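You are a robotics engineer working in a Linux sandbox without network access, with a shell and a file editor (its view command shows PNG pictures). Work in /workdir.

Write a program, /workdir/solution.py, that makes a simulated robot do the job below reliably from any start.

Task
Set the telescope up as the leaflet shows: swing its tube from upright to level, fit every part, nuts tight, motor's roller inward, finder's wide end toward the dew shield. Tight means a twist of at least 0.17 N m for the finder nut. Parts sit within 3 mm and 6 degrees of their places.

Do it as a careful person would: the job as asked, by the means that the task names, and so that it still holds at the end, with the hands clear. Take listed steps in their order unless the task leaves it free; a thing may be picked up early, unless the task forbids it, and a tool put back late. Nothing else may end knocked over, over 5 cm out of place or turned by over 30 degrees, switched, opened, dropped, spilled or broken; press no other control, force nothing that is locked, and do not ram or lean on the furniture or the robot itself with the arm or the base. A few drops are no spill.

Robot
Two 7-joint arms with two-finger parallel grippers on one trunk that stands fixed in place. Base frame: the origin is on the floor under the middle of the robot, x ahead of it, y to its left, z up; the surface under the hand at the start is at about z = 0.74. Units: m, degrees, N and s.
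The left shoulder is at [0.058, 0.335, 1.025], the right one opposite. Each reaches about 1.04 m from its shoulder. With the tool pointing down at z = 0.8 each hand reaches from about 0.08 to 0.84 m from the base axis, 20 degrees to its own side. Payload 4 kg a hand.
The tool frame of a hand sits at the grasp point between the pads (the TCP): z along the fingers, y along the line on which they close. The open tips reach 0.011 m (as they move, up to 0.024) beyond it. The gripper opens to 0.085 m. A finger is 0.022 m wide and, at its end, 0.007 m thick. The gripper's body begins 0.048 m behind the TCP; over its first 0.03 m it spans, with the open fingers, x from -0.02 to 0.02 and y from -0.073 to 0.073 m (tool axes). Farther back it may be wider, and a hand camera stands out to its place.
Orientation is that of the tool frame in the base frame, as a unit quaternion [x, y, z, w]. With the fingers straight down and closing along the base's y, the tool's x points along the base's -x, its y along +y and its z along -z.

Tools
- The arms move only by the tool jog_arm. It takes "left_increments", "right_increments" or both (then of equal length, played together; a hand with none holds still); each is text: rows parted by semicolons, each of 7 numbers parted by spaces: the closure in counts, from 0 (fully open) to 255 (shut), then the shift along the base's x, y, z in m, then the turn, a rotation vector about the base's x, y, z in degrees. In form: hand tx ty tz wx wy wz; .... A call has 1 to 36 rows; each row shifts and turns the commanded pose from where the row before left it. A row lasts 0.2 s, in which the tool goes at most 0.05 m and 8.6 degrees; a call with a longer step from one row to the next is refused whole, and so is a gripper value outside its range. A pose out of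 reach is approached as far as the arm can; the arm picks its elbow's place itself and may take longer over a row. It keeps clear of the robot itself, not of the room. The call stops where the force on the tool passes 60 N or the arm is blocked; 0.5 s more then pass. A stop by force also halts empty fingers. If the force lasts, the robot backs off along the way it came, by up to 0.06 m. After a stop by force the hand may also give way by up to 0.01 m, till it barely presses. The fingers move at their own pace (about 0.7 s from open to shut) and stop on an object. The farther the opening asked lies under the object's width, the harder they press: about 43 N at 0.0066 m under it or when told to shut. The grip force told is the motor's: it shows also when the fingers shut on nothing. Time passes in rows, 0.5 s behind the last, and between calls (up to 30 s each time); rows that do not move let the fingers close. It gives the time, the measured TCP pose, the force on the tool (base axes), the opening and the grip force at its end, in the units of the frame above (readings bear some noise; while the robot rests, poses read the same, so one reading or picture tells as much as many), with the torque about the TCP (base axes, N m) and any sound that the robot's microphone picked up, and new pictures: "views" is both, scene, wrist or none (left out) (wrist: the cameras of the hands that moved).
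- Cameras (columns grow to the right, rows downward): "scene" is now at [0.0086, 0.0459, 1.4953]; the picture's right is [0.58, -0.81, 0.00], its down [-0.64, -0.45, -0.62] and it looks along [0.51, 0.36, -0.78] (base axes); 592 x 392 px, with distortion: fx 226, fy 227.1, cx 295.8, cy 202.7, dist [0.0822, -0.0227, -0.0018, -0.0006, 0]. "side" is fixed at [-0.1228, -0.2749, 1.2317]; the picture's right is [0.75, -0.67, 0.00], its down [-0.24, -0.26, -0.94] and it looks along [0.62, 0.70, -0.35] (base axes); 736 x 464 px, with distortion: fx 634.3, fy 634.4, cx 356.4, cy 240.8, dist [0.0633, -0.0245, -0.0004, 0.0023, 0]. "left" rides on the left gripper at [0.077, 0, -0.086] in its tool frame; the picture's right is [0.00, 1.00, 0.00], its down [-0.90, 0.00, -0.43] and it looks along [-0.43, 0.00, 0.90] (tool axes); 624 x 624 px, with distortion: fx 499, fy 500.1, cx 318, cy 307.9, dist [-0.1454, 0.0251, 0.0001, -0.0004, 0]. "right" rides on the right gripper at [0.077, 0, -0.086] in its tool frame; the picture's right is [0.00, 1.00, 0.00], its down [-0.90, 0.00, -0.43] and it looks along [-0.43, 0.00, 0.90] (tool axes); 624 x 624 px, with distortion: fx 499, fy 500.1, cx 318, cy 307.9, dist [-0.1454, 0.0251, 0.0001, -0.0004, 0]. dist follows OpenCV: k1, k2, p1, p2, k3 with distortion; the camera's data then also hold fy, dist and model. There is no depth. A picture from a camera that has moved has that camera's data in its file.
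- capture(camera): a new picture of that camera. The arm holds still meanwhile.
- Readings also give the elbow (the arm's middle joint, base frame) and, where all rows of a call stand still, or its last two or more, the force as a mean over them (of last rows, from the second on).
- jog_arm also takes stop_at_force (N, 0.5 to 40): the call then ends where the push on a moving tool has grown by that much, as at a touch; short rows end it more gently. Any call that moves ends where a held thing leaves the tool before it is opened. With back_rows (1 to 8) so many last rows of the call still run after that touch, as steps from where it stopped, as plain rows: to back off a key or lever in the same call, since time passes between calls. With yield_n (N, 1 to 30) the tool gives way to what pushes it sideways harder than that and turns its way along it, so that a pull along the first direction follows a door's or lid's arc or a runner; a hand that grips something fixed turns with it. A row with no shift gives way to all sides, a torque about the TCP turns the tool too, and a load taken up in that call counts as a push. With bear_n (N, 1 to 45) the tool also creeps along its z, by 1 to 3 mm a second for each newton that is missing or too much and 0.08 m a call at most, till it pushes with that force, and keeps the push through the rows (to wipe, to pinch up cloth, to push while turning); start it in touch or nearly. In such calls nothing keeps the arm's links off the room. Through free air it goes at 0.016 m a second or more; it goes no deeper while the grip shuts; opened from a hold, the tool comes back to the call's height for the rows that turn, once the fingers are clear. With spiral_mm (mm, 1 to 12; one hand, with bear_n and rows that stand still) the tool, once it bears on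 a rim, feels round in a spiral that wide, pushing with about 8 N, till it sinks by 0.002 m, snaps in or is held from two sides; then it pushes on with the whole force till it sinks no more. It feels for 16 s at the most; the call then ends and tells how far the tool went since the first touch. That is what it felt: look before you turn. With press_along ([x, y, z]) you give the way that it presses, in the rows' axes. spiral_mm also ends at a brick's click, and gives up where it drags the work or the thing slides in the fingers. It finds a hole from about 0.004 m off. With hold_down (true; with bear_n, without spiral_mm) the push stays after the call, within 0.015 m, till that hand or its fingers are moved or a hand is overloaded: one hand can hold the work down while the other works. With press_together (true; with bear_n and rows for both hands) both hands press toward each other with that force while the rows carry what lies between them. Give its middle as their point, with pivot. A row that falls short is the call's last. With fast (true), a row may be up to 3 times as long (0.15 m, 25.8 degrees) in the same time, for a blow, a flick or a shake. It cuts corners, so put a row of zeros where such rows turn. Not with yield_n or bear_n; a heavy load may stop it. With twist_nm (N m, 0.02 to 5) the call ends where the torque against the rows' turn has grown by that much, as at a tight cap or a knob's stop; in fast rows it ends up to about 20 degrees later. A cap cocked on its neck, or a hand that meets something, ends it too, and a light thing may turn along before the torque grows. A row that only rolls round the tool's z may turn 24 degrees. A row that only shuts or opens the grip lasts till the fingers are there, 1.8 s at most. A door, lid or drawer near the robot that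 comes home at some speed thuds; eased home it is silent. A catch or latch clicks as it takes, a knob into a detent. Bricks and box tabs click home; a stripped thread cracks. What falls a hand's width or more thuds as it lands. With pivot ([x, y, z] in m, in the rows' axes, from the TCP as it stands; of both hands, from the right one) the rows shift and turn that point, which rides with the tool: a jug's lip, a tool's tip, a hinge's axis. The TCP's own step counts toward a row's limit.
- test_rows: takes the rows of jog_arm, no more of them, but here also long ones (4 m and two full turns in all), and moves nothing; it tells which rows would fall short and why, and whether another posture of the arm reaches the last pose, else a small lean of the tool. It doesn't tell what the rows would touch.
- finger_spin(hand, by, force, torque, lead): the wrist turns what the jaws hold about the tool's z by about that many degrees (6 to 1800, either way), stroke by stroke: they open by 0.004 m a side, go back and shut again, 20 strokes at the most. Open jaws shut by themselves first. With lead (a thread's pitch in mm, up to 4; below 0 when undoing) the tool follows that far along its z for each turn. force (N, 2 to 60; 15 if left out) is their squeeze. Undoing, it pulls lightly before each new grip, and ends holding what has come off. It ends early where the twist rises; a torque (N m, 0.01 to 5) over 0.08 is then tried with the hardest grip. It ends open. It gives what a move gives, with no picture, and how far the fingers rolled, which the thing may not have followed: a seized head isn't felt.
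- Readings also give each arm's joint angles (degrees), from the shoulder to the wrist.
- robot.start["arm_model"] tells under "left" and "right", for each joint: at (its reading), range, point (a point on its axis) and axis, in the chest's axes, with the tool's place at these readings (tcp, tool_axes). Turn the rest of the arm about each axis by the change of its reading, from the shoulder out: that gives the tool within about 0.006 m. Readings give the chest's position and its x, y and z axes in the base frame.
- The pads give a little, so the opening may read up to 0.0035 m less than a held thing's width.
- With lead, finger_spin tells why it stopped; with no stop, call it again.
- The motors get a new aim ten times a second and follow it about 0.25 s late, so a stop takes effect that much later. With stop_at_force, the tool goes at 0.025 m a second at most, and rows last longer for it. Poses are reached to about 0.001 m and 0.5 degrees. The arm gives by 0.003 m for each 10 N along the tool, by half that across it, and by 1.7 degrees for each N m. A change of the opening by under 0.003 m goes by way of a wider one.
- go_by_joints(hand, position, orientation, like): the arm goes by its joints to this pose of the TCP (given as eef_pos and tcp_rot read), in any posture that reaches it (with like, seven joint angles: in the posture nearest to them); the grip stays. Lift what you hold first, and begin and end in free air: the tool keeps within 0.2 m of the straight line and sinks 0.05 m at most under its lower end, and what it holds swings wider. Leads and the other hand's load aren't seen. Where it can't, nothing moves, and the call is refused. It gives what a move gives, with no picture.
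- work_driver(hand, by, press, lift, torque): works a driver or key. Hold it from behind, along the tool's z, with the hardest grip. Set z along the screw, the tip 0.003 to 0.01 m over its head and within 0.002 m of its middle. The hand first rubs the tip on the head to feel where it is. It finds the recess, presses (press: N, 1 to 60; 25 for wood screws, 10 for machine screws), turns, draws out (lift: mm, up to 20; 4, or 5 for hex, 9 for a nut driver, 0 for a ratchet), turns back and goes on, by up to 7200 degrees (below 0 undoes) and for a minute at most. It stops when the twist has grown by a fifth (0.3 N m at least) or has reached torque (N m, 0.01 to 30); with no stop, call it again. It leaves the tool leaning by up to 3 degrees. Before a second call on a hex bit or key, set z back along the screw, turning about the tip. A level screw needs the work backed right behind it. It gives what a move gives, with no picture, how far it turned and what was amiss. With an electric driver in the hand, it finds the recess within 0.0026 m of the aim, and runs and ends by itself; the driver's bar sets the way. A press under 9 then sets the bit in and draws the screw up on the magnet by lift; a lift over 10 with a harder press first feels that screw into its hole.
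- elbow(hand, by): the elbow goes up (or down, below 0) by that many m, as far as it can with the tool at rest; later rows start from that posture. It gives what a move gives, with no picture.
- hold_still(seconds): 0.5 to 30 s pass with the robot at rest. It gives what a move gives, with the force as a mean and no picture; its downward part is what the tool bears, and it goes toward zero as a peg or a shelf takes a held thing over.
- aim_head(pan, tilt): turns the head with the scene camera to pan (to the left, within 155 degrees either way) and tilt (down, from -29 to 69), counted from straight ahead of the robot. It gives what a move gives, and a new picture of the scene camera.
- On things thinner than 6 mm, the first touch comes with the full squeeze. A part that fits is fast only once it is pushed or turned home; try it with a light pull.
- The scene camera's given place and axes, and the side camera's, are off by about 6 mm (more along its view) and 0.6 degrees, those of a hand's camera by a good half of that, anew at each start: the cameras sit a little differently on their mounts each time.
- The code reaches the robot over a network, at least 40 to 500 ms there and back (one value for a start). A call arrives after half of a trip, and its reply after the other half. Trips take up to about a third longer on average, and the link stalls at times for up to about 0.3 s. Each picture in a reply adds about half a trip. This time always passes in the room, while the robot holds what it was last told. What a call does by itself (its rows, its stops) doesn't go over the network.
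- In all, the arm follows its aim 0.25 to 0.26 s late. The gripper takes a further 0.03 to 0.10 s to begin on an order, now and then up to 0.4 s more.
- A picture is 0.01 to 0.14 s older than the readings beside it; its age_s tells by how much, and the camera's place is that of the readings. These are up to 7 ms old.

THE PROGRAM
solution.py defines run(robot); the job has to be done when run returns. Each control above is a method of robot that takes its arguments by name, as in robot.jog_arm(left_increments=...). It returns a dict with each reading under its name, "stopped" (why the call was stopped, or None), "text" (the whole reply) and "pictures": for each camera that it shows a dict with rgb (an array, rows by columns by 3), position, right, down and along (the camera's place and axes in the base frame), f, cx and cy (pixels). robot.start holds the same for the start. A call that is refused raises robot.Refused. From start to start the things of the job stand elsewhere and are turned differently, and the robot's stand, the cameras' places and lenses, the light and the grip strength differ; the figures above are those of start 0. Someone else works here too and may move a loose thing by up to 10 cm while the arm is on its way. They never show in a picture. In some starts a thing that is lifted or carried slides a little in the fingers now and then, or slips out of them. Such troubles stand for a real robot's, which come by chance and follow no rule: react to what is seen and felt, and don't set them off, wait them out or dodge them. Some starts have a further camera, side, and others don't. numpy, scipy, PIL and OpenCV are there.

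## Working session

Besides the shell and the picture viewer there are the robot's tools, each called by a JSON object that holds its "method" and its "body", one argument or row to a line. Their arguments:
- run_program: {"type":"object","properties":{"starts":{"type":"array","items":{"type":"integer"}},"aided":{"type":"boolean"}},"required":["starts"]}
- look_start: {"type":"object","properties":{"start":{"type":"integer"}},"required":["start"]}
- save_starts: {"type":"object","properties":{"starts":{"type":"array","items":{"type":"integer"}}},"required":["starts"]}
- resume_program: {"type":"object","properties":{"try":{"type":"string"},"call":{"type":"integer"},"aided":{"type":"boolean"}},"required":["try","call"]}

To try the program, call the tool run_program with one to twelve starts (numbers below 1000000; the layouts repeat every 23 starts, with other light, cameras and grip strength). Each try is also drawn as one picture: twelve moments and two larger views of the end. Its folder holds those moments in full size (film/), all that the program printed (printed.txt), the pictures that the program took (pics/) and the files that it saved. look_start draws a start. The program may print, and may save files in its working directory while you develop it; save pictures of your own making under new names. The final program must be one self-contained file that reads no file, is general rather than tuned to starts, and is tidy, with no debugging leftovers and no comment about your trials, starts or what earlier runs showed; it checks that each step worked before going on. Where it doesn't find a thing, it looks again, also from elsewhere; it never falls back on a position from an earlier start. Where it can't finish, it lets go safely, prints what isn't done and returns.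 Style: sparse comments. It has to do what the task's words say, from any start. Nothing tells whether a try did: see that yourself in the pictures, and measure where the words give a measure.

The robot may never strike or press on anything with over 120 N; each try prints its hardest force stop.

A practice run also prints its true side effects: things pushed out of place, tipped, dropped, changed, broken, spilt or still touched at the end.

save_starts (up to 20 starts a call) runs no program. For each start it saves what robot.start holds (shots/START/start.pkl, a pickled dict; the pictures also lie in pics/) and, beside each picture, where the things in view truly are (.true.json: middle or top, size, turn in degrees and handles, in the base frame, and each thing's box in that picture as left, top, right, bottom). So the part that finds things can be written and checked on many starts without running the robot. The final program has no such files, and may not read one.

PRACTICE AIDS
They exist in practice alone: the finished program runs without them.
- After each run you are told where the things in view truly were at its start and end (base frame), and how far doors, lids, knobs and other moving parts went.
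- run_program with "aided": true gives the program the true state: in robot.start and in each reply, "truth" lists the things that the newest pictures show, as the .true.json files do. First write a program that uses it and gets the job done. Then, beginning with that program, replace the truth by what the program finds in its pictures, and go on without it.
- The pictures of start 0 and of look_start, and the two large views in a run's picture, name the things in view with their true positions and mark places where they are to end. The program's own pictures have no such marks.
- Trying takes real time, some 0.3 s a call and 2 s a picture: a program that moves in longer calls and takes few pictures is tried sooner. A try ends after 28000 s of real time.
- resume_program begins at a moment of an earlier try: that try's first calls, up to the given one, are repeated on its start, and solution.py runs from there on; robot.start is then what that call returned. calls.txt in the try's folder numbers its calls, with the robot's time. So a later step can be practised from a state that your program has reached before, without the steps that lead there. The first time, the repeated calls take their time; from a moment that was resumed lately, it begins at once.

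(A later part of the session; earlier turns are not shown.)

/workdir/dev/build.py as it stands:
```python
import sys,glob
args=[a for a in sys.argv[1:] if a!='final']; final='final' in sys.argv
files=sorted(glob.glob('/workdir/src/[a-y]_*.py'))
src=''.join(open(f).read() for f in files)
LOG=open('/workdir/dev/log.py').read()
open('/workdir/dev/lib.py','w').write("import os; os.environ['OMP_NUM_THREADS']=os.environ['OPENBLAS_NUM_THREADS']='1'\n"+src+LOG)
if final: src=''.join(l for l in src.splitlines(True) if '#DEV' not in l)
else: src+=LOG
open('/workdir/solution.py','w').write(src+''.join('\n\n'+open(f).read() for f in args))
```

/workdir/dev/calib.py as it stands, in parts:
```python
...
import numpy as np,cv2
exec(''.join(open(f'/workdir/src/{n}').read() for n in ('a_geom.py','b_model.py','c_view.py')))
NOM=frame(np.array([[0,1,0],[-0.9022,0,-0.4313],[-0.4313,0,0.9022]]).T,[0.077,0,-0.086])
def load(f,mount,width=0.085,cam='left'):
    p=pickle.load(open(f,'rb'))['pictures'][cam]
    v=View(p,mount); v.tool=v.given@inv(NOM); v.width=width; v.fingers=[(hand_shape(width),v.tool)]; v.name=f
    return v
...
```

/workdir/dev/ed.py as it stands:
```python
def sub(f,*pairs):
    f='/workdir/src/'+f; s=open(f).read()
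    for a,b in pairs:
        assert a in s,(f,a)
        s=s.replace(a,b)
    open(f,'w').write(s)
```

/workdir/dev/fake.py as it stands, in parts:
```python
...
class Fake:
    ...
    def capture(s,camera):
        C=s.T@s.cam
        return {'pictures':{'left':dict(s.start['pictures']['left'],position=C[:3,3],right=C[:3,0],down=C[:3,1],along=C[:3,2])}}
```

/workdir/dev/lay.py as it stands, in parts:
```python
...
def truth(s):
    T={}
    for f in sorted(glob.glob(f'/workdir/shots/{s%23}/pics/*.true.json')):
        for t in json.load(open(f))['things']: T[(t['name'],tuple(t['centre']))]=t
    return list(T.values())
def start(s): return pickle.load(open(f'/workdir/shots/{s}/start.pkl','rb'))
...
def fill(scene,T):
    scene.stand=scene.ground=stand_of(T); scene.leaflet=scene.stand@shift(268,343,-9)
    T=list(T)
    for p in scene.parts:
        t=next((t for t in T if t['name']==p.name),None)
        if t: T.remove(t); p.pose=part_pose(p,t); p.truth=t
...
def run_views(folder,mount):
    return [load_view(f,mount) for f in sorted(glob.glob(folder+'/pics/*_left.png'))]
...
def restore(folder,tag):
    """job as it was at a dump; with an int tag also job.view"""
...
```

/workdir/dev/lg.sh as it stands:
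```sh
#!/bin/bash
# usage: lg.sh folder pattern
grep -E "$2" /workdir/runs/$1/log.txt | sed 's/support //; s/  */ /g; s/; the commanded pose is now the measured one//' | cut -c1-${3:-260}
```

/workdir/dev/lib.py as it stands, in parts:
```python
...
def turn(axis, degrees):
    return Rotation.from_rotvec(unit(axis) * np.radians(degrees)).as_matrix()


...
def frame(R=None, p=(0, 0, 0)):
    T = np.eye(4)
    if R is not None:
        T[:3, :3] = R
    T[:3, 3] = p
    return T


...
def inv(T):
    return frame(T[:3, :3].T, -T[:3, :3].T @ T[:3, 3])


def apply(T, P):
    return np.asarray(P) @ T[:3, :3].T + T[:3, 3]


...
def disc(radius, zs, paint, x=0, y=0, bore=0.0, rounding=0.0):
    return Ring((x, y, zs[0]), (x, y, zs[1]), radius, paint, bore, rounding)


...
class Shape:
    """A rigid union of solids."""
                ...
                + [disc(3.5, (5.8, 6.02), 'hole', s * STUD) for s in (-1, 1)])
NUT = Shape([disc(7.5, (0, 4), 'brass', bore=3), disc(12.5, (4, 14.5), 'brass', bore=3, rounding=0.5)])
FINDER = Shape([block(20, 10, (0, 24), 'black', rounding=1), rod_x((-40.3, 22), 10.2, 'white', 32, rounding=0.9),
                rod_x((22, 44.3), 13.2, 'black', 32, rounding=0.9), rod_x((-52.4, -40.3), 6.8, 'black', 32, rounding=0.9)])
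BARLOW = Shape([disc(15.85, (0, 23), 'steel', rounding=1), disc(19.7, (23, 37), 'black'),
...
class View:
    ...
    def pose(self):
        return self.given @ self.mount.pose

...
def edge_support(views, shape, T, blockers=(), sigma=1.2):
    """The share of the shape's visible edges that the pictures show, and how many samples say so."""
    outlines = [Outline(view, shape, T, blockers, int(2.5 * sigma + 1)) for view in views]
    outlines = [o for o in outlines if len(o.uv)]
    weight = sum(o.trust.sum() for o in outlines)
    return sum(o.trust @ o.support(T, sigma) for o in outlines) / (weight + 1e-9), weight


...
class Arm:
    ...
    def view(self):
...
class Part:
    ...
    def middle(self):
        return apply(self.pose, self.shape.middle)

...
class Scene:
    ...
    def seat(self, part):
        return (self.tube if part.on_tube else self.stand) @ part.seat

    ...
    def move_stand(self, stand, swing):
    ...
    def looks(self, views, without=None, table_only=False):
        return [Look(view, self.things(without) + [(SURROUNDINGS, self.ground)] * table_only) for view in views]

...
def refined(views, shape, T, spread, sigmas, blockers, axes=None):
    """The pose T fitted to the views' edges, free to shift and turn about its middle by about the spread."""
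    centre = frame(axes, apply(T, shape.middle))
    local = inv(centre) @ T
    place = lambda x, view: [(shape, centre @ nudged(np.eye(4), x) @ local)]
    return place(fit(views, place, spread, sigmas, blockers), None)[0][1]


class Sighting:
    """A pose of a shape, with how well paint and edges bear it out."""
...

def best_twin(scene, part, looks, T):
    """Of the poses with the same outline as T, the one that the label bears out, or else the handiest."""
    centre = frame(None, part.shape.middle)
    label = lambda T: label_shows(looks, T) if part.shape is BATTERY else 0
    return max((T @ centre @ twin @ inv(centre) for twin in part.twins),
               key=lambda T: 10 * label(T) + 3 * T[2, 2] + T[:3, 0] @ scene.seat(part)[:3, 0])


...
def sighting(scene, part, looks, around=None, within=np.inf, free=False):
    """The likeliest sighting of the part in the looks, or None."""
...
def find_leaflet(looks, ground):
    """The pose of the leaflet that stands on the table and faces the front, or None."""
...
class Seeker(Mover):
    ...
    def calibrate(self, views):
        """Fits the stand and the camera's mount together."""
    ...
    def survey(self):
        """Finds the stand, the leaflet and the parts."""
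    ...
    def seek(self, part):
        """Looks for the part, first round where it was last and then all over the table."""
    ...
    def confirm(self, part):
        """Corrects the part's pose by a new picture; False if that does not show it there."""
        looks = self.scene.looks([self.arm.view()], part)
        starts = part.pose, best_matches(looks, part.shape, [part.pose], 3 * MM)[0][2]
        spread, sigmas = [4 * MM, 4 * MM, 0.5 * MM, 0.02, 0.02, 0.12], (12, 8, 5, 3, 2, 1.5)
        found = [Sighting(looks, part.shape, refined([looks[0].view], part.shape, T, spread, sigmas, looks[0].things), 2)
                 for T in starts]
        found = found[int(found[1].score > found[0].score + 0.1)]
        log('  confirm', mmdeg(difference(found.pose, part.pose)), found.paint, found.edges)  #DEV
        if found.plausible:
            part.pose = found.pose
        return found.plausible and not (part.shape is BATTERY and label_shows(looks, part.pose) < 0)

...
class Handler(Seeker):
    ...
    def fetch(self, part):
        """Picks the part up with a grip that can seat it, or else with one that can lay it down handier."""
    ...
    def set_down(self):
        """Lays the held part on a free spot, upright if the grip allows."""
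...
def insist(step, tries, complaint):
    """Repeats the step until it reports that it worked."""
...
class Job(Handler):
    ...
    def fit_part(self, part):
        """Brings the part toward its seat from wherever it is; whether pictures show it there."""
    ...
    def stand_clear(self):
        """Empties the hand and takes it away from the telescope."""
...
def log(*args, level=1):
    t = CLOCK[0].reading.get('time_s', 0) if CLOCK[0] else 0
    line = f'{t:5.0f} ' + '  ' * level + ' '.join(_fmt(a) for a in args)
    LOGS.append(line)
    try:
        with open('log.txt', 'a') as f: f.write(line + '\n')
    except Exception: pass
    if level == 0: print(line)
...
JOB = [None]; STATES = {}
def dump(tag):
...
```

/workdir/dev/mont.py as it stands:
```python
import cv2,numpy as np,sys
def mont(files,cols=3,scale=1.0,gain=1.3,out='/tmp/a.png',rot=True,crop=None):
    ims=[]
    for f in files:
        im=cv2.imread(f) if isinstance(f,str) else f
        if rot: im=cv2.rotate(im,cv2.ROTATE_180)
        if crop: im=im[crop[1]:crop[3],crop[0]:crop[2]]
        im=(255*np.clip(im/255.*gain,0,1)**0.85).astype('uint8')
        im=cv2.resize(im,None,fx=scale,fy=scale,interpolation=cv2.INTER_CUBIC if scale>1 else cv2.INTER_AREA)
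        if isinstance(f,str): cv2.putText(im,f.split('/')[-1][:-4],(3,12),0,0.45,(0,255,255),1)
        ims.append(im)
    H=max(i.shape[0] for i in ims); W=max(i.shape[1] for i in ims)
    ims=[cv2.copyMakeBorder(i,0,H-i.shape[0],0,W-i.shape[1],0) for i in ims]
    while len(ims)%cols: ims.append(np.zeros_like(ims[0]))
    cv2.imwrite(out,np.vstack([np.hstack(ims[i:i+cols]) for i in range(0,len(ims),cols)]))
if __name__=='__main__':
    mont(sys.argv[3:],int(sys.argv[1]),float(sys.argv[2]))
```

View /tmp/a.png

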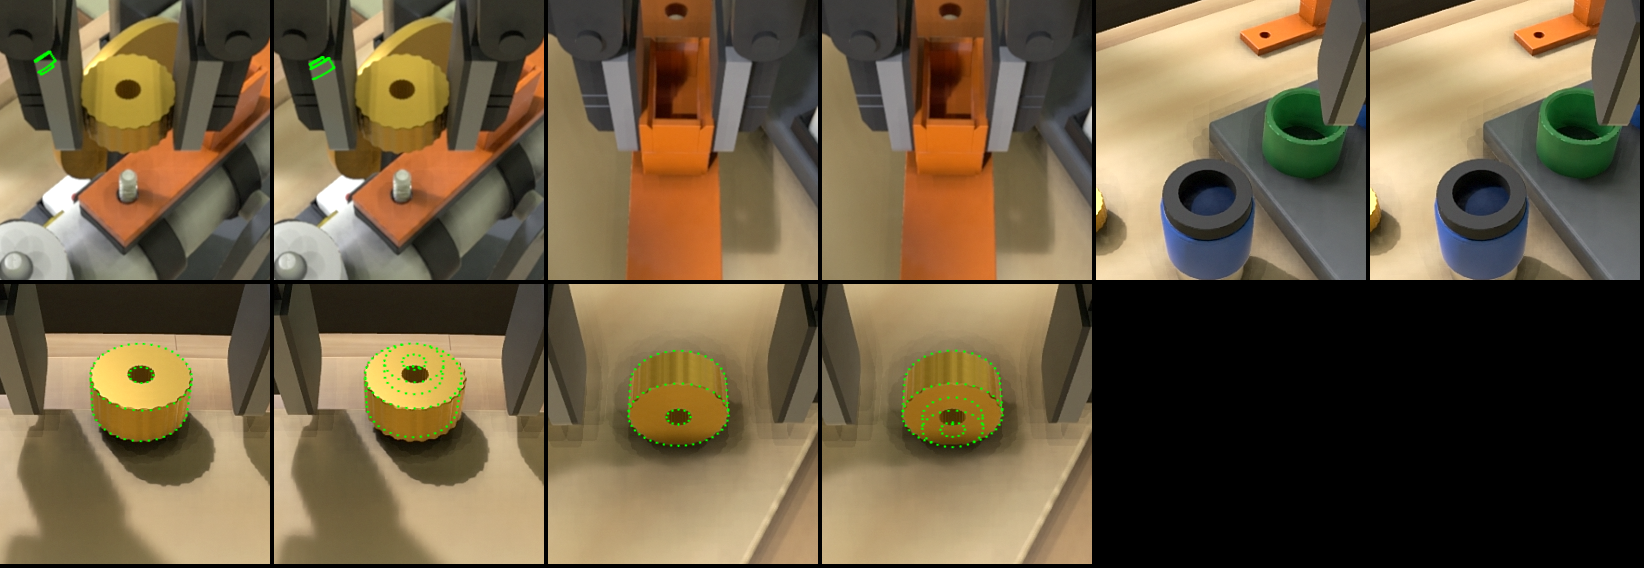

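```bash
cd /workdir; python3 - <<'E'
import sys,glob,json; sys.path.insert(0,'/workdir/dev')
from mont import mont
import numpy as np
out=[]
for run,b in (('030_start45',(0.337,0.59)),('032_start48',(0.402,0.691)),('032_start56',(0.312,0.658))):
    calls=[l.split() for l in open(f'runs/{run}/calls.txt')]
    caps=[int(c[0]) for c in calls if c[-1]=='capture']
    pics=sorted(glob.glob(f'runs/{run}/pics/*_left.png'))[1:]
    for i,p in enumerate(pics):
        j=json.load(open(p[:-4]+'.json')); e=np.array(j['position'])
        if np.hypot(*(e[:2]-b))<0.11 and e[2]<0.97 and i>20: break
    print(run,caps[i:i+8],' '.join(f'{c[0]}:{c[1]}:{c[3][:3]}' for c in calls[caps[i]-1:caps[i+7]]))
    out+=pics[i:i+7]
mont(out,7,0.42,crop=(60,60,564,564))
E
```

```text
030_start45 [69, 74, 80, 84, 87, 92, 95, 97] 69:182.2:cap 70:184.4:jog 71:185.5:jog 72:186.9:jog 73:188.3:jog 74:188.6:cap 75:192.6:jog 76:194.0:jog 77:195.2:jog 78:197.2:jog 79:198.5:jog 80:198.8:cap 81:204.6:go_ 82:207.4:jog 83:208.9:jog 84:209.2:cap 85:210.5:jog 86:214.9:jog 87:215.3:cap 88:217.4:jog 89:221.3:go_ 90:223.3:jog 91:224.3:jog 92:224.6:cap 93:228.7:go_ 94:230.9:jog 95:231.2:cap 96:235.3:go_ 97:235.6:cap
032_start48 [84, 88, 91, 93, 97, 100, 104, 107] 84:234.9:cap 85:236.8:jog 86:239.7:go_ 87:241.1:jog 88:241.3:cap 89:244.1:jog 90:248.0:go_ 91:248.2:cap 92:253.1:go_ 93:253.3:cap 94:256.7:jog 95:259.9:jog 96:263.9:go_ 97:264.1:cap 98:265.2:jog 99:269.3:jog 100:269.5:cap 101:271.5:jog 102:272.5:jog 103:273.8:jog 104:274.0:cap 105:276.3:go_ 106:278.0:jog 107:278.2:cap
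032_start56 [93, 97, 99, 102, 106, 109, 113, 116] 93:286.4:cap 94:288.3:jog 95:291.5:go_ 96:292.4:jog 97:292.6:cap 98:298.5:go_ 99:298.7:cap 100:301.0:jog 101:304.5:go_ 102:304.7:cap 103:307.5:jog 104:310.6:jog 105:318.5:go_ 106:318.6:cap 107:319.7:jog 108:323.8:jog 109:324.0:cap 110:326.0:jog 111:327.0:jog 112:328.3:jog 113:328.5:cap 114:330.9:go_ 115:332.1:jog 116:332.4:cap
```

View /tmp/a.png

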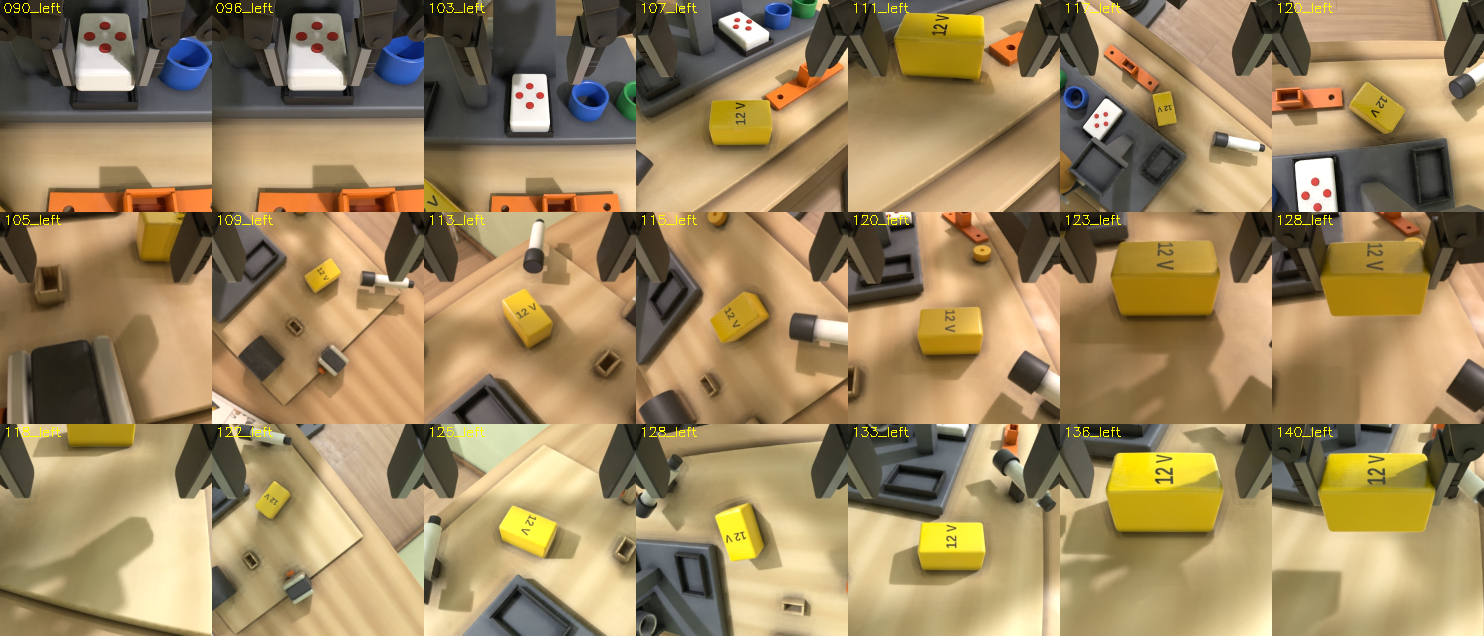

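```bash
cd /workdir; export OMP_NUM_THREADS=1; cp -r src /tmp/src_030; sed -n 100,112p src/b_model.py; grep -n 'def confirm' -A16 src/n_seek.py; python3 - <<'E'
import sys; sys.path.insert(0,'/workdir/dev')
from ed import sub
sub('b_model.py',("NUT = Shape([disc(7.5, (0, 4), 'brass', bore=3), disc(12.5, (4, 14.5), 'brass', bore=3, rounding=0.5)])\n",
"NUT = Shape([disc(7.5, (0, 4), 'brass', bore=3), disc(12.5, (4, 14.5), 'brass', bore=3, rounding=0.5)])\nCOLLAR = Shape([disc(7.5, (0, 4), 'brass')])\n"))
sub('h_find.py',("def best_twin(",'''def right_way_round(look, T, refine):
    """The nut's pose T, turned over if the picture shows that its collar is on the other side."""
    centre = frame(None, NUT.middle)
    over = refine(T @ centre @ frame(turn(X, 180)) @ inv(centre))
    facing = T[:3, 2] @ (look.view.eye - T[:3, 3]) < 0
    support, samples = edge_support([look.view], COLLAR, T if facing else over, look.things, 2)
    log('  collar', facing, support, samples)  #DEV
    return over if samples > 25 and (support < 0.25 if facing else support > 0.42) else T


def best_twin('''))
sub('n_seek.py',("""        found = [Sighting(looks, part.shape, refined([looks[0].view], part.shape, T, spread, sigmas, looks[0].things), 2)
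                 for T in starts]
""","""        refine = lambda T: refined([looks[0].view], part.shape, T, spread, sigmas, looks[0].things)
        found = [Sighting(looks, part.shape, refine(T), 2) for T in starts]
"""),("""        if found.plausible:
            part.pose = found.pose
        return found.plausible and""","""        if found.plausible:
            part.pose = right_way_round(looks[0], found.pose, refine) if part.shape is NUT else found.pose
        return found.plausible and"""))
E
python3 dev/build.py; cat > dev/mkstate47.py <<'E'
import sys,glob,pickle; sys.path.insert(0,'/workdir/dev')
from lay import *
import lib
class R: pass
r=R(); r.start=start(1); job=Job(r); s=job.scene
V=run_views('runs/032_start47',job.arm.mount)[1:]
T=truth(1); fill(s,T); job.calibrate(V[:11]); s.looks(V[:11])
s.leaflet = find_leaflet(s.looks(V[:11], table_only=True), s.ground)
s.move_stand(s.stand,90)
for p in s.parts[:8]: p.pose=s.seat(p); p.fitted=p.handled=True
for p in s.parts[8:]: print(p.name,None if p.pose is None else p.middle)
a,b=s.parts[8:10]
if a.middle[1]<0.2: a.pose,b.pose=b.pose,a.pose
N={v.name[-12:-9]:v for v in V}
a.pose=sighting(s,a,s.looks([N['396'],N['401']],a)).pose; a.handled=True; print(a.middle,a.pose[2,2])
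d=dict(stand=s.stand, ground=s.ground, leaflet=s.leaflet, swing=s.swing, parts=[(p.pose, p.fitted, p.handled, list(p.failed)) for p in s.parts],held=None,mount=job.arm.mount.pose, woods=list(job.arm.mount.woods), camera=job.arm.camera, time=787.2)
pickle.dump({'N':d},open('runs/032_start47/states.pkl','wb'))
E
python3 dev/mkstate47.py; python3 dev/res.py 032_start47 N
```

```text
               rod_x((25, 33), 7, 'orange', 21, rounding=1)]
              + [block(8, 42, (0, 42), 'steel', x, rounding=3) for x in (-15, 15)])
DEW_SHIELD = Shape([rod_x((-30, 30), 29.3, 'black', bore=26, rounding=0.5)])
COUNTERWEIGHT = Shape([disc(16, (0, 22), 'steel', bore=4.4, rounding=0.6)])
SOCKET_FLOOR = 17.7
BRACKET = Shape([block(122, 24, (0, 6), 'orange', rounding=0.6), block(27, 17, (6, SOCKET_FLOOR), 'orange')]
                + fence(21, 11, 3, (SOCKET_FLOOR, 29), 'orange')
                + [disc(3.5, (5.8, 6.02), 'hole', s * STUD) for s in (-1, 1)])
NUT = Shape([disc(7.5, (0, 4), 'brass', bore=3), disc(12.5, (4, 14.5), 'brass', bore=3, rounding=0.5)])
FINDER = Shape([block(20, 10, (0, 24), 'black', rounding=1), rod_x((-40.3, 22), 10.2, 'white', 32, rounding=0.9),
                rod_x((22, 44.3), 13.2, 'black', 32, rounding=0.9), rod_x((-52.4, -40.3), 6.8, 'black', 32, rounding=0.9)])
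BARLOW = Shape([disc(15.85, (0, 23), 'steel', rounding=1), disc(19.7, (23, 37), 'black'),
                disc(19.7, (37, 60), 'black', bore=16.2)])
126:    def confirm(self, part):
127-        """Corrects the part's pose by a new picture; False if that does not show it there."""
128-        looks = self.scene.looks([self.arm.view()], part)
129-        starts = part.pose, best_matches(looks, part.shape, [part.pose], 3 * MM)[0][2]
130-        spread, sigmas = [4 * MM, 4 * MM, 0.5 * MM, 0.02, 0.02, 0.12], (12, 8, 5, 3, 2, 1.5)
131-        found = [Sighting(looks, part.shape, refined([looks[0].view], part.shape, T, spread, sigmas, looks[0].things), 2)
132-                 for T in starts]
133-        found = found[int(found[1].score > found[0].score + 0.1)]
134-        log('  confirm', mmdeg(difference(found.pose, part.pose)), found.paint, found.edges)  #DEV
135-        if found.plausible:
136-            part.pose = found.pose
137-        return found.plausible and not (part.shape is BATTERY and label_shows(looks, part.pose) < 0)
138-
139-    def is_seated(self, part, rise=0.0, tolerance=2.8 * MM):
140-        """Whether pictures show the part this far short of its seat; if not, it is noted where it is, or as lost."""
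141-        scene, views = self.scene, [self.arm.view()]
142-        inward, goal = scene.way_in(part), moved(scene.seat(part), -rise * scene.way_in(part))
finder nut [0.678 0.268 0.747]
finder nut [0.559 0.144 0.756]
finder scope [0.617 0.817 0.772]
barlow lens [0.453 0.237 0.779]
red eyepiece [0.385 0.296 0.782]
[0.72126493 0.26730253 0.74405481] 0.9999979755838585
call 354 time 787.2
```

{"method": "resume_program", "body": {
  "try": "032_start47",
  "call": 354
}}

```text
start 47: the program ran to its end; ended at 1763 s after 292 calls; force stops 0; side effects: none; picture: runs/033_start47/film.png
truly, at the start (base frame, m): roller motor middle [0.503, 0.778, 0.77], turned -108.0 degrees; battery pack middle [0.415, 0.757, 0.766], turned 144.0 degrees; keypad middle [0.353, 0.623, 0.76], turned 100.0 degrees; blue eyepiece middle [0.635, 0.049, 0.76], turned -44.0 degrees; green eyepiece middle [0.35, 0.185, 0.775], turned -51.0 degrees; red eyepiece middle [0.385, 0.296, 0.782], turned 173.0 degrees; barlow lens middle [0.453, 0.237, 0.779], turned 108.0 degrees; counterweight middle [0.707, 0.397, 0.751], turned 36.0 degrees; dew shield middle [0.62, 0.725, 0.781], turned -8.0 degrees; finder bracket middle [0.374, 0.464, 0.764], turned -46.0 degrees; finder scope middle [0.617, 0.816, 0.772], turned -59.0 degrees; finder nut middle [0.678, 0.268, 0.747], turned -144.0 degrees; finder nut middle [0.559, 0.144, 0.756], turned -21.0 degrees; telescope tube middle [0.588, 0.462, 0.956], turned to -0.0 degrees (shut 0.0, open 90.0); telescope stand middle [0.55, 0.46, 0.857], turned -90.0 degrees; telescope board middle [0.505, 0.46, 0.75], turned -90.0 degrees
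truly, at the end (base frame, m): roller motor middle [0.519, 0.513, 0.949], turned -90.0 degrees; battery pack middle [0.503, 0.588, 0.784], turned 90.0 degrees; keypad middle [0.503, 0.454, 0.778], turned -90.0 degrees; blue eyepiece middle [0.503, 0.39, 0.798], turned 118.0 degrees; green eyepiece middle [0.503, 0.332, 0.795], turned -142.0 degrees; red eyepiece middle [0.591, 0.604, 1.042], turned -1.0 degrees; barlow lens middle [0.591, 0.605, 1.001], turned -56.0 degrees; counterweight middle [0.59, 0.365, 0.989], turned -72.0 degrees; dew shield middle [0.59, 0.305, 0.95], turned -180.0 degrees; finder bracket middle [0.591, 0.461, 0.994], turned -90.0 degrees; finder scope middle [0.591, 0.464, 1.02], turned -90.0 degrees; finder nut middle [0.591, 0.412, 0.993], turned -155.0 degrees; finder nut middle [0.591, 0.508, 0.992], turned 45.0 degrees; telescope tube middle [0.588, 0.453, 0.951], turned to 89.5 degrees (shut 0.0, open 90.0)
truly, parts that move: telescope tube turns from 0 (shut) to 90 (open) degrees: -0 at the start, -0 to 90 on the way, 89.5 at the end
Trying again: the finder nut lies elsewhere now.
undone []
```

```bash
cd /workdir; dev/lg.sh 033_start47 'take|collar|set down|TROUBLE|push|nip|fitted|hold|shut' 130 | head -70
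```

```text
 786 take finder nut grip 1 way 0.643 lean 0.115 q [5.3 59.0 0.0 45.7 -0.0 75.4 -5.3]
 796 TROUBLE the finder nut lies elsewhere now
 818 take finder nut grip 2.64 way 4.63 lean 66 q [50.6 59.0 0.0 117.2 -54.1 -63.7 3.4]
 834 collar False 0.283 51.9
 840 collar False 0.142 75.1
 842 shut 24.4 of 25 force [0.5 -0.5 -0.1] gf 40.2
 845 hold [-2.5 -0.8 -1.9 -0.1 0.1 0.0] still 0.53 0.8 slid 0.514 0.815 
 861 hold [0.3 -0.1 0.2 -0.0 1.3 0.0] still 0.477 0.845 slid 0.485 0.852 
 863 hold [0.0 -0.0 0.0 0.0 0.3 -0.0] still 0.536 0.844 slid 0.542 0.844 
 870 push 3.5 lacking -0.274 force [1.6 -1.3 -0.9] off [0.5 -0.5 -0.3 -0.2 -0.2 -0.2]
 1080 nip 0.275 24.7 [-2.5 0.8 -0.1] 0 16 14 11 13 24 31
 1088 finder nut fitted
 1088 take finder nut grip 0.3 way 0.496 lean 0.000115 q [20.3 40.1 0.0 83.7 0.0 56.2 30.7]
 1098 collar False 0.0056 51.5
 1104 collar False 0.00714 77.7
 1106 shut 24.8 of 25 force [-0.1 -0.3 -0.5] gf 39.9
 1109 hold [1.3 -0.6 0.8 0.0 -0.5 -0.0] still 0.805 0.806 slid 0.804 0.816 
 1121 hold [0.2 0.0 -0.4 -0.0 -0.0 -0.0] still 0.458 0.82 slid 0.447 0.861 
 1123 hold [0.1 0.0 -0.3 -0.0 0.0 -0.0] still 0.538 0.845 slid 0.533 0.861 
 1129 push 3.5 lacking 4.85 force [-0.7 -1.7 0.6] off [0.8 0.5 4.8 0.1 0.3 0.0]
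 1131 push 7 lacking 7.25 force [-0.4 -0.2 0.4] off [0.6 0.4 7.2 0.2 -0.2 0.0]
 1131 hold [-0.1 0.0 -0.5 -0.2 -0.1 -0.0] still 0.499 0.848 slid 0.492 0.859 
 1141 push 4.5 lacking -0.888 force [0.2 0.1 0.4] off [-0.4 0.3 -0.9 0.3 -0.6 0.9]
 1344 nip 0.285 24.4 [1.0 0.4 2.3] 0 16 17 8 17 16 24 33
 1351 finder nut fitted
 1351 take finder scope grip 1.83 way 1.32 lean 25 q [-46.3 46.4 0.0 74.4 -11.1 35.4 113.0]
 1369 shut 19.3 of 20.4 force [-0.1 -0.2 0.9] gf 40.3
 1372 hold [1.0 -2.1 -0.2 -5.4 0.9 -0.5] still 0.68 0.846 slid 0.694 0.848 
 1380 hold [-0.1 0.2 -0.0 -0.6 -0.0 0.2] still 0.655 0.763 slid 0.66 0.763 
 1382 hold [-0.0 0.3 -0.2 -0.6 0.1 0.2] still 0.563 0.784 slid 0.564 0.785 
 1388 push 3.5 lacking 10.8 force [1.7 -0.6 1.1] off [-0.5 -0.5 10.8 -0.0 -0.4 0.1]
 1390 push 7 lacking 0.476 force [3.4 0.7 0.6] off [0.1 0.1 0.5 -0.1 -0.5 0.3]
 1395 finder scope fitted
 1395 take barlow lens grip 0.16 way 0.0918 lean 12 q [12.9 33.6 0.0 91.9 -0.2 66.6 -0.8]
 1417 shut 39.9 of 39.4 force [-0.2 0.7 -0.3] gf 39.6
 1420 hold [0.1 1.6 0.3 -0.3 -0.3 0.1] still 0.685 0.723 slid 0.685 0.723 
 1435 hold [0.3 0.2 0.1 -0.2 -0.8 0.0] still 0.697 0.814 slid 0.696 0.816 
 1438 hold [0.0 -0.1 -0.1 0.1 -0.1 -0.0] still 0.724 0.831 slid 0.723 0.831 
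 1444 push 3.5 lacking 21.8 force [0.4 -0.9 -0.8] off [0.1 2.0 21.8 0.1 -0.1 0.0]
 1447 push 4.5 lacking -0.903 force [-0.4 -1.6 -1.6] off [0.7 -0.1 -0.9 -0.0 -0.1 0.0]
 1452 barlow lens fitted
 1452 take red eyepiece grip 0.16 way 0.0922 lean 12 q [6.0 24.7 0.0 106.6 0.2 60.7 0.9]
 1476 shut 36.9 of 36 force [-0.1 0.1 0.3] gf 39.9
 1478 hold [0.2 -0.2 -0.2 -0.3 -1.1 0.1] still 0.702 0.602 slid 0.699 0.602 
 1491 hold [0.5 0.1 0.1 -0.1 0.8 0.0] still 0.672 0.71 slid 0.67 0.712 
 1493 hold [0.1 0.0 -0.0 0.0 0.1 -0.0] still 0.675 0.736 slid 0.679 0.735 
 1501 push 3.5 lacking -0.315 force [0.1 1.1 0.0] off [0.8 -1.1 -0.3 -0.0 0.1 -0.1]
 1506 red eyepiece fitted
 1652 take dew shield grip 0.16 way 0.159 lean 11.6 q [-40.1 53.8 0.0 55.0 -8.7 79.3 -46.6]
 1673 shut 58.5 of 58.6 force [-0.2 -0.1 0.1] gf 39
 1676 hold [-1.2 -0.7 0.5 0.0 -0.1 0.0] still 0.414 0.76 slid 0.416 0.76 
 1689 hold [0.1 0.0 -0.0 -0.0 0.1 -0.0] still 0.729 0.826 slid 0.729 0.826 
 1691 hold [0.1 0.0 -0.0 0.0 -0.0 0.0] still 0.616 0.809 slid 0.616 0.809 
 1700 push 3.5 lacking -0.098 force [0.2 -0.7 0.0] off [-0.2 0.1 0.8 0.1 0.2 0.0]
 1705 dew shield fitted
```

```bash
cd /workdir; cat > /tmp/x.py <<'E'

def run(robot):
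    global onward_ways
    class R:
        def __getattr__(s,k): return getattr(robot,k)
    r=R(); r.start=dict(robot.start); r.start.update(robot.hold_still(seconds=0.5)); r.start['pictures']=robot.capture(camera='left')['pictures']
    job=Job(r); CLOCK[0]=job.arm; JOB[0]=job; s=job.scene
    try:
        job.survey()
        insist(job.swing_tube,5,'tube')
        b=s.parts[7]; insist(lambda: job.fit_part(b),6,'bracket'); b.fitted=True
        plain=onward_ways
        for nut in s.parts[8:10]:
            rests=nut.rests; nut.rests=rests[::-1]
            onward_ways=lambda *a: [lambda grip: None]+plain(*a)[1:]
            def step():
                if not job.held:
                    if nut.lost: job.seek(nut)
                    job.fetch(nut)
                job.set_down(); log('laid',nut.pose[2,2],nut.lost,level=0)
                return nut.pose[2,2]<-0.9 and not nut.lost
            insist(step,6,'no flip')
            nut.rests=rests; onward_ways=plain
            nut.lost=True
            log('NOW RECOVER',level=0)
            insist(lambda: job.fit_part(nut),10,'nut'); nut.fitted=True; log('on the stud',level=0)
    except Exception as trouble:
        import traceback; log('STOPPED', traceback.format_exc(), level=0); dump('END')
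    job.stand_clear()
E
python3 dev/build.py /tmp/x.py
```

```text
(no output)
```

{"method": "resume_program", "body": {
  "try": "032_start46",
  "call": 2
}}

```text
start 46: the program ran to its end; ended at 926 s after 365 calls; force stops 0; side effects: none; picture: runs/034_start46/film.png
truly, at the start (base frame, m): roller motor middle [0.397, 0.689, 0.77], turned -158.0 degrees; battery pack middle [0.361, 0.765, 0.766], turned -123.0 degrees; keypad middle [0.395, 0.575, 0.76], turned 0.0 degrees; blue eyepiece middle [0.724, 0.232, 0.769], turned -163.0 degrees; green eyepiece middle [0.765, 0.425, 0.766], turned 141.0 degrees; red eyepiece middle [0.445, 0.115, 0.782], turned 139.0 degrees; barlow lens middle [0.422, 0.371, 0.779], turned -166.0 degrees; counterweight middle [0.576, 0.15, 0.76], turned 7.0 degrees; dew shield middle [0.62, 0.725, 0.781], turned -4.0 degrees; finder bracket middle [0.372, 0.472, 0.764], turned 164.0 degrees; finder scope middle [0.521, 0.88, 0.763], turned 88.0 degrees; finder nut middle [0.331, 0.254, 0.752], turned -93.0 degrees; finder nut middle [0.352, 0.195, 0.756], turned 0.0 degrees; telescope tube middle [0.588, 0.462, 0.956], turned to -0.0 degrees (shut 0.0, open 90.0); telescope stand middle [0.55, 0.46, 0.857], turned -90.0 degrees; telescope board middle [0.505, 0.46, 0.75], turned -90.0 degrees
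truly, at the end (base frame, m): roller motor middle [0.397, 0.689, 0.77], turned -158.0 degrees; battery pack middle [0.361, 0.765, 0.766], turned -123.0 degrees; keypad middle [0.395, 0.575, 0.76], turned 0.0 degrees; blue eyepiece middle [0.724, 0.232, 0.769], turned -163.0 degrees; green eyepiece middle [0.765, 0.425, 0.766], turned 141.0 degrees; red eyepiece middle [0.445, 0.115, 0.782], turned 139.0 degrees; barlow lens middle [0.422, 0.371, 0.779], turned -167.0 degrees; counterweight middle [0.576, 0.15, 0.76], turned 7.0 degrees; dew shield middle [0.62, 0.725, 0.781], turned -7.0 degrees; finder bracket middle [0.591, 0.46, 0.994], turned 90.0 degrees; finder scope middle [0.521, 0.88, 0.763], turned 88.0 degrees; finder nut middle [0.59, 0.508, 0.998], turned -167.0 degrees; finder nut middle [0.59, 0.412, 0.998], turned -134.0 degrees; telescope tube middle [0.588, 0.453, 0.951], turned to 90.0 degrees (shut 0.0, open 90.0)
truly, parts that move: telescope tube turns from 0 (shut) to 90 (open) degrees: -0 at the start, -0 to 90 on the way, 90 at the end
Trying again: the fingers did not get round the finder nut.
Trying again: the fingers did not get round the finder nut.
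  389 laid -0.00548 False
Trying again: the finder nut lies elsewhere now.
  475 laid -1 False
  475 NOW RECOVER
Trying again: the finder nut lies elsewhere now.
  672 on the stud
  746 laid -1 False
  746 NOW RECOVER
Trying again: the finder nut lies elsewhere now.
  916 on the stud
```

```bash
cd /workdir; dev/lg.sh 034_start46 'take|collar|set down|TROUBLE|push|RECOVER|laid|not at|confirm|stud' 130 | head -90
```

```text
 186 take finder bracket grip 0 way 0.0182 lean 0.33 q [-24.4 19.6 0.0 120.8 0.4 39.4 -140.3]
 203 confirm [-0.1 0.1 -0.1 -0.4 0.0 0.0] 0.668 0.883
 209 confirm [-0.2 -0.2 -0.1 -0.0 -0.0 -0.0] 0.602 0.834
 229 push 3.5 lacking -0.44 force [0.8 0.6 0.2] off [0.7 -0.4 -0.4 -0.1 0.0 0.0]
 233 take finder nut grip 3.44 way 1.27 lean 39.6 q [20.8 52.4 0.0 76.2 -2.9 90.8 -5.2]
 253 confirm [1.8 -1.1 -0.2 -0.3 -0.6 -0.1] 0.66 0.887
 253 collar False 0.287 51.9
 259 confirm [0.8 -0.4 -0.3 -0.8 -1.4 -0.1] 0.101 0.911
 259 collar False 0.42 76.4
 259 not at the part None
 261 TROUBLE the fingers did not get round the finder nut
 279 take finder nut grip 3.44 way 1.25 lean 35.7 q [8.0 45.5 0.0 88.7 -13.3 79.6 -16.7]
 303 confirm [0.6 0.4 0.0 -0.1 0.2 -0.0] 0.667 0.9
 303 collar False 0.271 51.9
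 308 confirm [1.2 0.1 0.4 0.1 0.4 0.0] 0.503 0.905
 308 collar False 0.425 78.4
 308 not at the part None
 311 TROUBLE the fingers did not get round the finder nut
 328 take finder nut grip 3.44 way 1.31 lean 35.4 q [-3.9 39.3 0.0 102.9 -24.2 67.9 -25.9]
 353 confirm [1.0 0.2 0.0 -0.2 0.2 0.0] 0.709 0.899
 353 collar False 0.266 51.9
 359 confirm [0.5 0.7 0.3 -0.3 0.3 0.0] 0.581 0.897
 359 collar False 0.4 78.4
 364 set down finder nut [380.4 173.2 768.3] 90 lean 54.3
 389 confirm [0.1 2.5 -0.1 -0.3 0.0 -0.2] 0.712 0.839
 389 collar False 0.235 54.2
 389 laid -0.00548 False
 389 take finder nut grip 5 way 1.94 lean 29.7 q [47.6 38.2 0.0 98.4 21.1 67.7 30.0]
 406 confirm [-0.2 -7.3 -0.6 0.6 0.0 -0.2] 0.632 0.696
 406 collar True 0.633 54.2
 406 TROUBLE the finder nut lies elsewhere now
 406 take finder nut grip 5 way 2.16 lean 33.4 q [57.9 35.5 0.0 108.8 31.8 60.1 6.1]
 413 confirm [-0.9 -0.5 -0.4 0.5 0.0 0.9] 0.587 0.689
 413 collar True 0.614 53.2
 419 confirm [0.8 0.1 -1.9 -0.0 0.0 3.4] 0.545 0.601
 419 collar True 0.501 83.4
 424 set down finder nut [380.3 180.2 768.4] 180 lean 61.3
 475 confirm [-0.1 0.8 -0.1 0.3 -0.1 0.0] 0.734 0.801
 475 collar True 0.636 51.9
 475 laid -1 False
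 475 NOW RECOVER
 498 take finder nut grip 1 way 0.686 lean 1.29 q [26.6 22.0 0.0 119.1 2.0 39.0 -88.2]
 518 confirm [0.5 0.5 -0.0 -0.1 0.0 -0.0] 0.754 0.838
 518 collar False 0.663 52.9
 518 TROUBLE the finder nut lies elsewhere now
 518 take finder nut grip 2 way 0.808 lean 1 q [25.2 22.1 0.0 119.2 1.6 38.6 -86.5]
 523 confirm [0.0 -0.2 0.1 -0.2 0.1 -0.0] 0.762 0.813
 523 collar True 0.718 51.5
 529 confirm [-0.2 -0.1 0.8 -0.5 0.2 -0.0] 0.715 0.694
 529 collar True 0.639 79
 533 set down finder nut [380.0 -19.4 755.3] 180 lean 0.138
 554 confirm [0.3 -0.1 -0.0 -0.1 -0.0 0.0] 0.695 0.785
 554 collar True 0.579 52.9
 554 take finder nut grip 3.44 way 1.55 lean 36.1 q [31.8 62.6 0.0 52.0 -18.3 96.8 -28.9]
 567 confirm [0.1 0.1 0.0 0.0 -0.0 -0.0] 0.585 0.826
 567 collar True 0.76 53.2
 572 confirm [0.6 0.1 0.4 -0.1 -0.2 -0.0] 0.51 0.833
 572 collar True 0.76 84.8
 577 set down finder nut [465.3 -14.7 760.2] 90 lean 53.9
 607 confirm [0.9 5.7 -0.3 -0.3 0.3 0.5] 0.56 0.799
 607 collar True 0.56 53.6
 607 take finder nut grip 4.56 way 2.04 lean 41.6 q [69.7 54.7 0.0 75.8 38.7 74.1 -134.6]
 633 confirm [-3.0 -3.9 -0.1 0.3 -0.3 -0.3] 0.77 0.81
 633 collar False 0.226 52.6
 639 confirm [0.9 0.9 -0.2 0.2 -0.2 -0.0] 0.682 0.849
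 639 collar False 0.41 82.1
 668 push 3.5 lacking -1.67 force [2.6 0.4 -3.2] off [-0.3 1.2 -1.7 -0.1 -0.4 0.0]
 672 on the stud
 672 take finder nut grip 5 way 1.15 lean 29.8 q [9.9 40.2 0.0 97.7 -3.9 71.8 -5.5]
 684 confirm [0.9 -0.4 -0.0 0.0 0.1 -0.9] 0.622 0.807
 684 collar True 0.661 53.2
 690 confirm [-0.3 -0.4 -0.4 0.0 0.5 -0.6] 0.446 0.768
 690 collar True 0.652 86.1
 694 set down finder nut [499.9 -19.8 762.8] 180 lean 60.6
 746 confirm [-2.0 -2.8 -0.2 -0.2 0.1 0.0] 0.681 0.699
 746 collar True 0.458 53.6
 746 laid -1 False
 746 NOW RECOVER
 766 take finder nut grip 1 way 0.644 lean 1.77 q [38.3 46.0 0.0 73.8 0.2 62.0 6.5]
 773 confirm [0.1 -0.2 -0.0 -0.1 -0.0 0.1] 0.761 0.794
 773 collar False 0.661 52.9
 773 TROUBLE the finder nut lies elsewhere now
 773 take finder nut grip 2 way 0.777 lean 1.57 q [38.1 44.8 0.0 76.3 0.1 60.4 6.7]
 777 confirm [-0.1 -0.3 0.1 -0.1 -0.1 -0.0] 0.772 0.791
 777 collar True 0.644 52.9
 783 confirm [-0.4 0.0 0.9 -0.0 -0.0 -0.0] 0.657 0.665
 783 collar True 0.552 84.8
 787 set down finder nut [499.9 -19.7 754.6] 180 lean 0.621
 803 confirm [-0.4 0.4 0.0 -0.0 0.0 -0.0] 0.771 0.815
 803 collar True 0.639 53.2
```

```bash
cd /workdir; export OMP_NUM_THREADS=1; python3 - <<'E'
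import sys; sys.path.insert(0,'/workdir/dev')
from ed import sub
sub('h_find.py',('''    """The nut's pose T, turned over if the picture shows that its collar is on the other side."""
    centre = frame(None, NUT.middle)
    over = refine(T @ centre @ frame(turn(X, 180)) @ inv(centre))
    facing = T[:3, 2] @ (look.view.eye - T[:3, 3]) < 0
''','''    """The nut's pose T, turned over if a picture from far enough shows that its collar is on the other side."""
    centre, to_eye = frame(None, NUT.middle), look.view.eye - T[:3, 3]
    if np.linalg.norm(to_eye) < 0.15:
        return T
    over, facing = refine(T @ centre @ frame(turn(X, 180)) @ inv(centre)), T[:3, 2] @ to_eye < 0
'''))
E
python3 dev/build.py final; python3 -m py_compile solution.py && python3 /tmp/unused.py; diff /tmp/final_030.py solution.py
cat > /tmp/t.py <<'E'
import sys,pickle; sys.path.insert(0,'/workdir/dev')
from lay import *
import lib
f='034_start46'; S=pickle.load(open(f'runs/{f}/states.pkl','rb'))
for n,d in S.items():
    if not isinstance(n,int) or d['held'] or d['stand'] is None or not 250<d['time']<530: continue
    for i in (8,9):
        T=d['parts'][i][0]
        if T is None: continue
        p=apply(inv(d['tool']),apply(T,NUT.middle))
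        if np.hypot(*p[:2])<0.03 and -0.02<p[2]<0.13:
            job=restore(f,n); part=job.scene.parts[i]; job.arm.view=lambda: job.view
            ok=job.confirm(part); print(round(d['time']),f'{p[2]:.3f}',ok,'FLIPPED' if part.pose[:3,2]@T[:3,2]<0 else 'same')
E
cd /workdir; python3 /tmp/t.py; rm -f log.txt states.pkl; grep -n '#' solution.py | grep -v -- '-----' | cut -c1-170
```

```text
unused top run
arg unused edges eye
undefined []
longest 155
354a355
> COLLAR = Shape([disc(7.5, (0, 4), 'brass')])
1159a1161,1170
> def right_way_round(look, T, refine):
>     """The nut's pose T, turned over if a picture from far enough shows that its collar is on the other side."""
>     centre, to_eye = frame(None, NUT.middle), look.view.eye - T[:3, 3]
>     if np.linalg.norm(to_eye) < 0.15:
>         return T
>     over, facing = refine(T @ centre @ frame(turn(X, 180)) @ inv(centre)), T[:3, 2] @ to_eye < 0
>     support, samples = edge_support([look.view], COLLAR, T if facing else over, look.things, 2)
>     return over if samples > 25 and (support < 0.25 if facing else support > 0.42) else T
> 
> 
1646,1647c1657,1658
<         found = [Sighting(looks, part.shape, refined([looks[0].view], part.shape, T, spread, sigmas, looks[0].things), 2)
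<                  for T in starts]
---
>         refine = lambda T: refined([looks[0].view], part.shape, T, spread, sigmas, looks[0].things)
>         found = [Sighting(looks, part.shape, refine(T), 2) for T in starts]
1650c1661
<             part.pose = found.pose
---
>             part.pose = right_way_round(looks[0], found.pose, refine) if part.shape is NUT else found.pose
253 0.109 True same
259 0.025 True same
303 0.107 True same
308 0.022 True same
353 0.108 True same
359 0.023 True same
389 0.108 True same
406 0.106 True same
413 0.105 True same
419 0.020 True same
475 0.110 True same
518 0.108 True FLIPPED
523 0.107 True same
529 0.021 True same
293:# The stand's frame: origin under the middle of its plate, x away from its front, y along the level tube to its rear.
306:# The tube's frame: origin at the pivot, with the stand's axes when the tube is level.
320:# The board under the stand with its cradle and socket, and the room, in the stand's first frame.
922:    # The tool goes straight between an end and its shifts, and by the joints between all other postures.
991:# Relative to the wood: lightness, redness and blueness, then their spreads.
1134:        # Enough where the part is expected, perhaps among things of its own paint.
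1282:        # A load is kept over the table.
1455:    # The part may have to be let go a little above the table, where the finger tips reach lower than it.
1539:# What to look at: a point in the stand's frame in mm, the distance, and the direction to the camera.
1849:        # More than about 5 N on its rear end swings the tube back.
```

```bash
cd /workdir; cp solution.py /tmp/final_035.py
```

```text
(no output)
```

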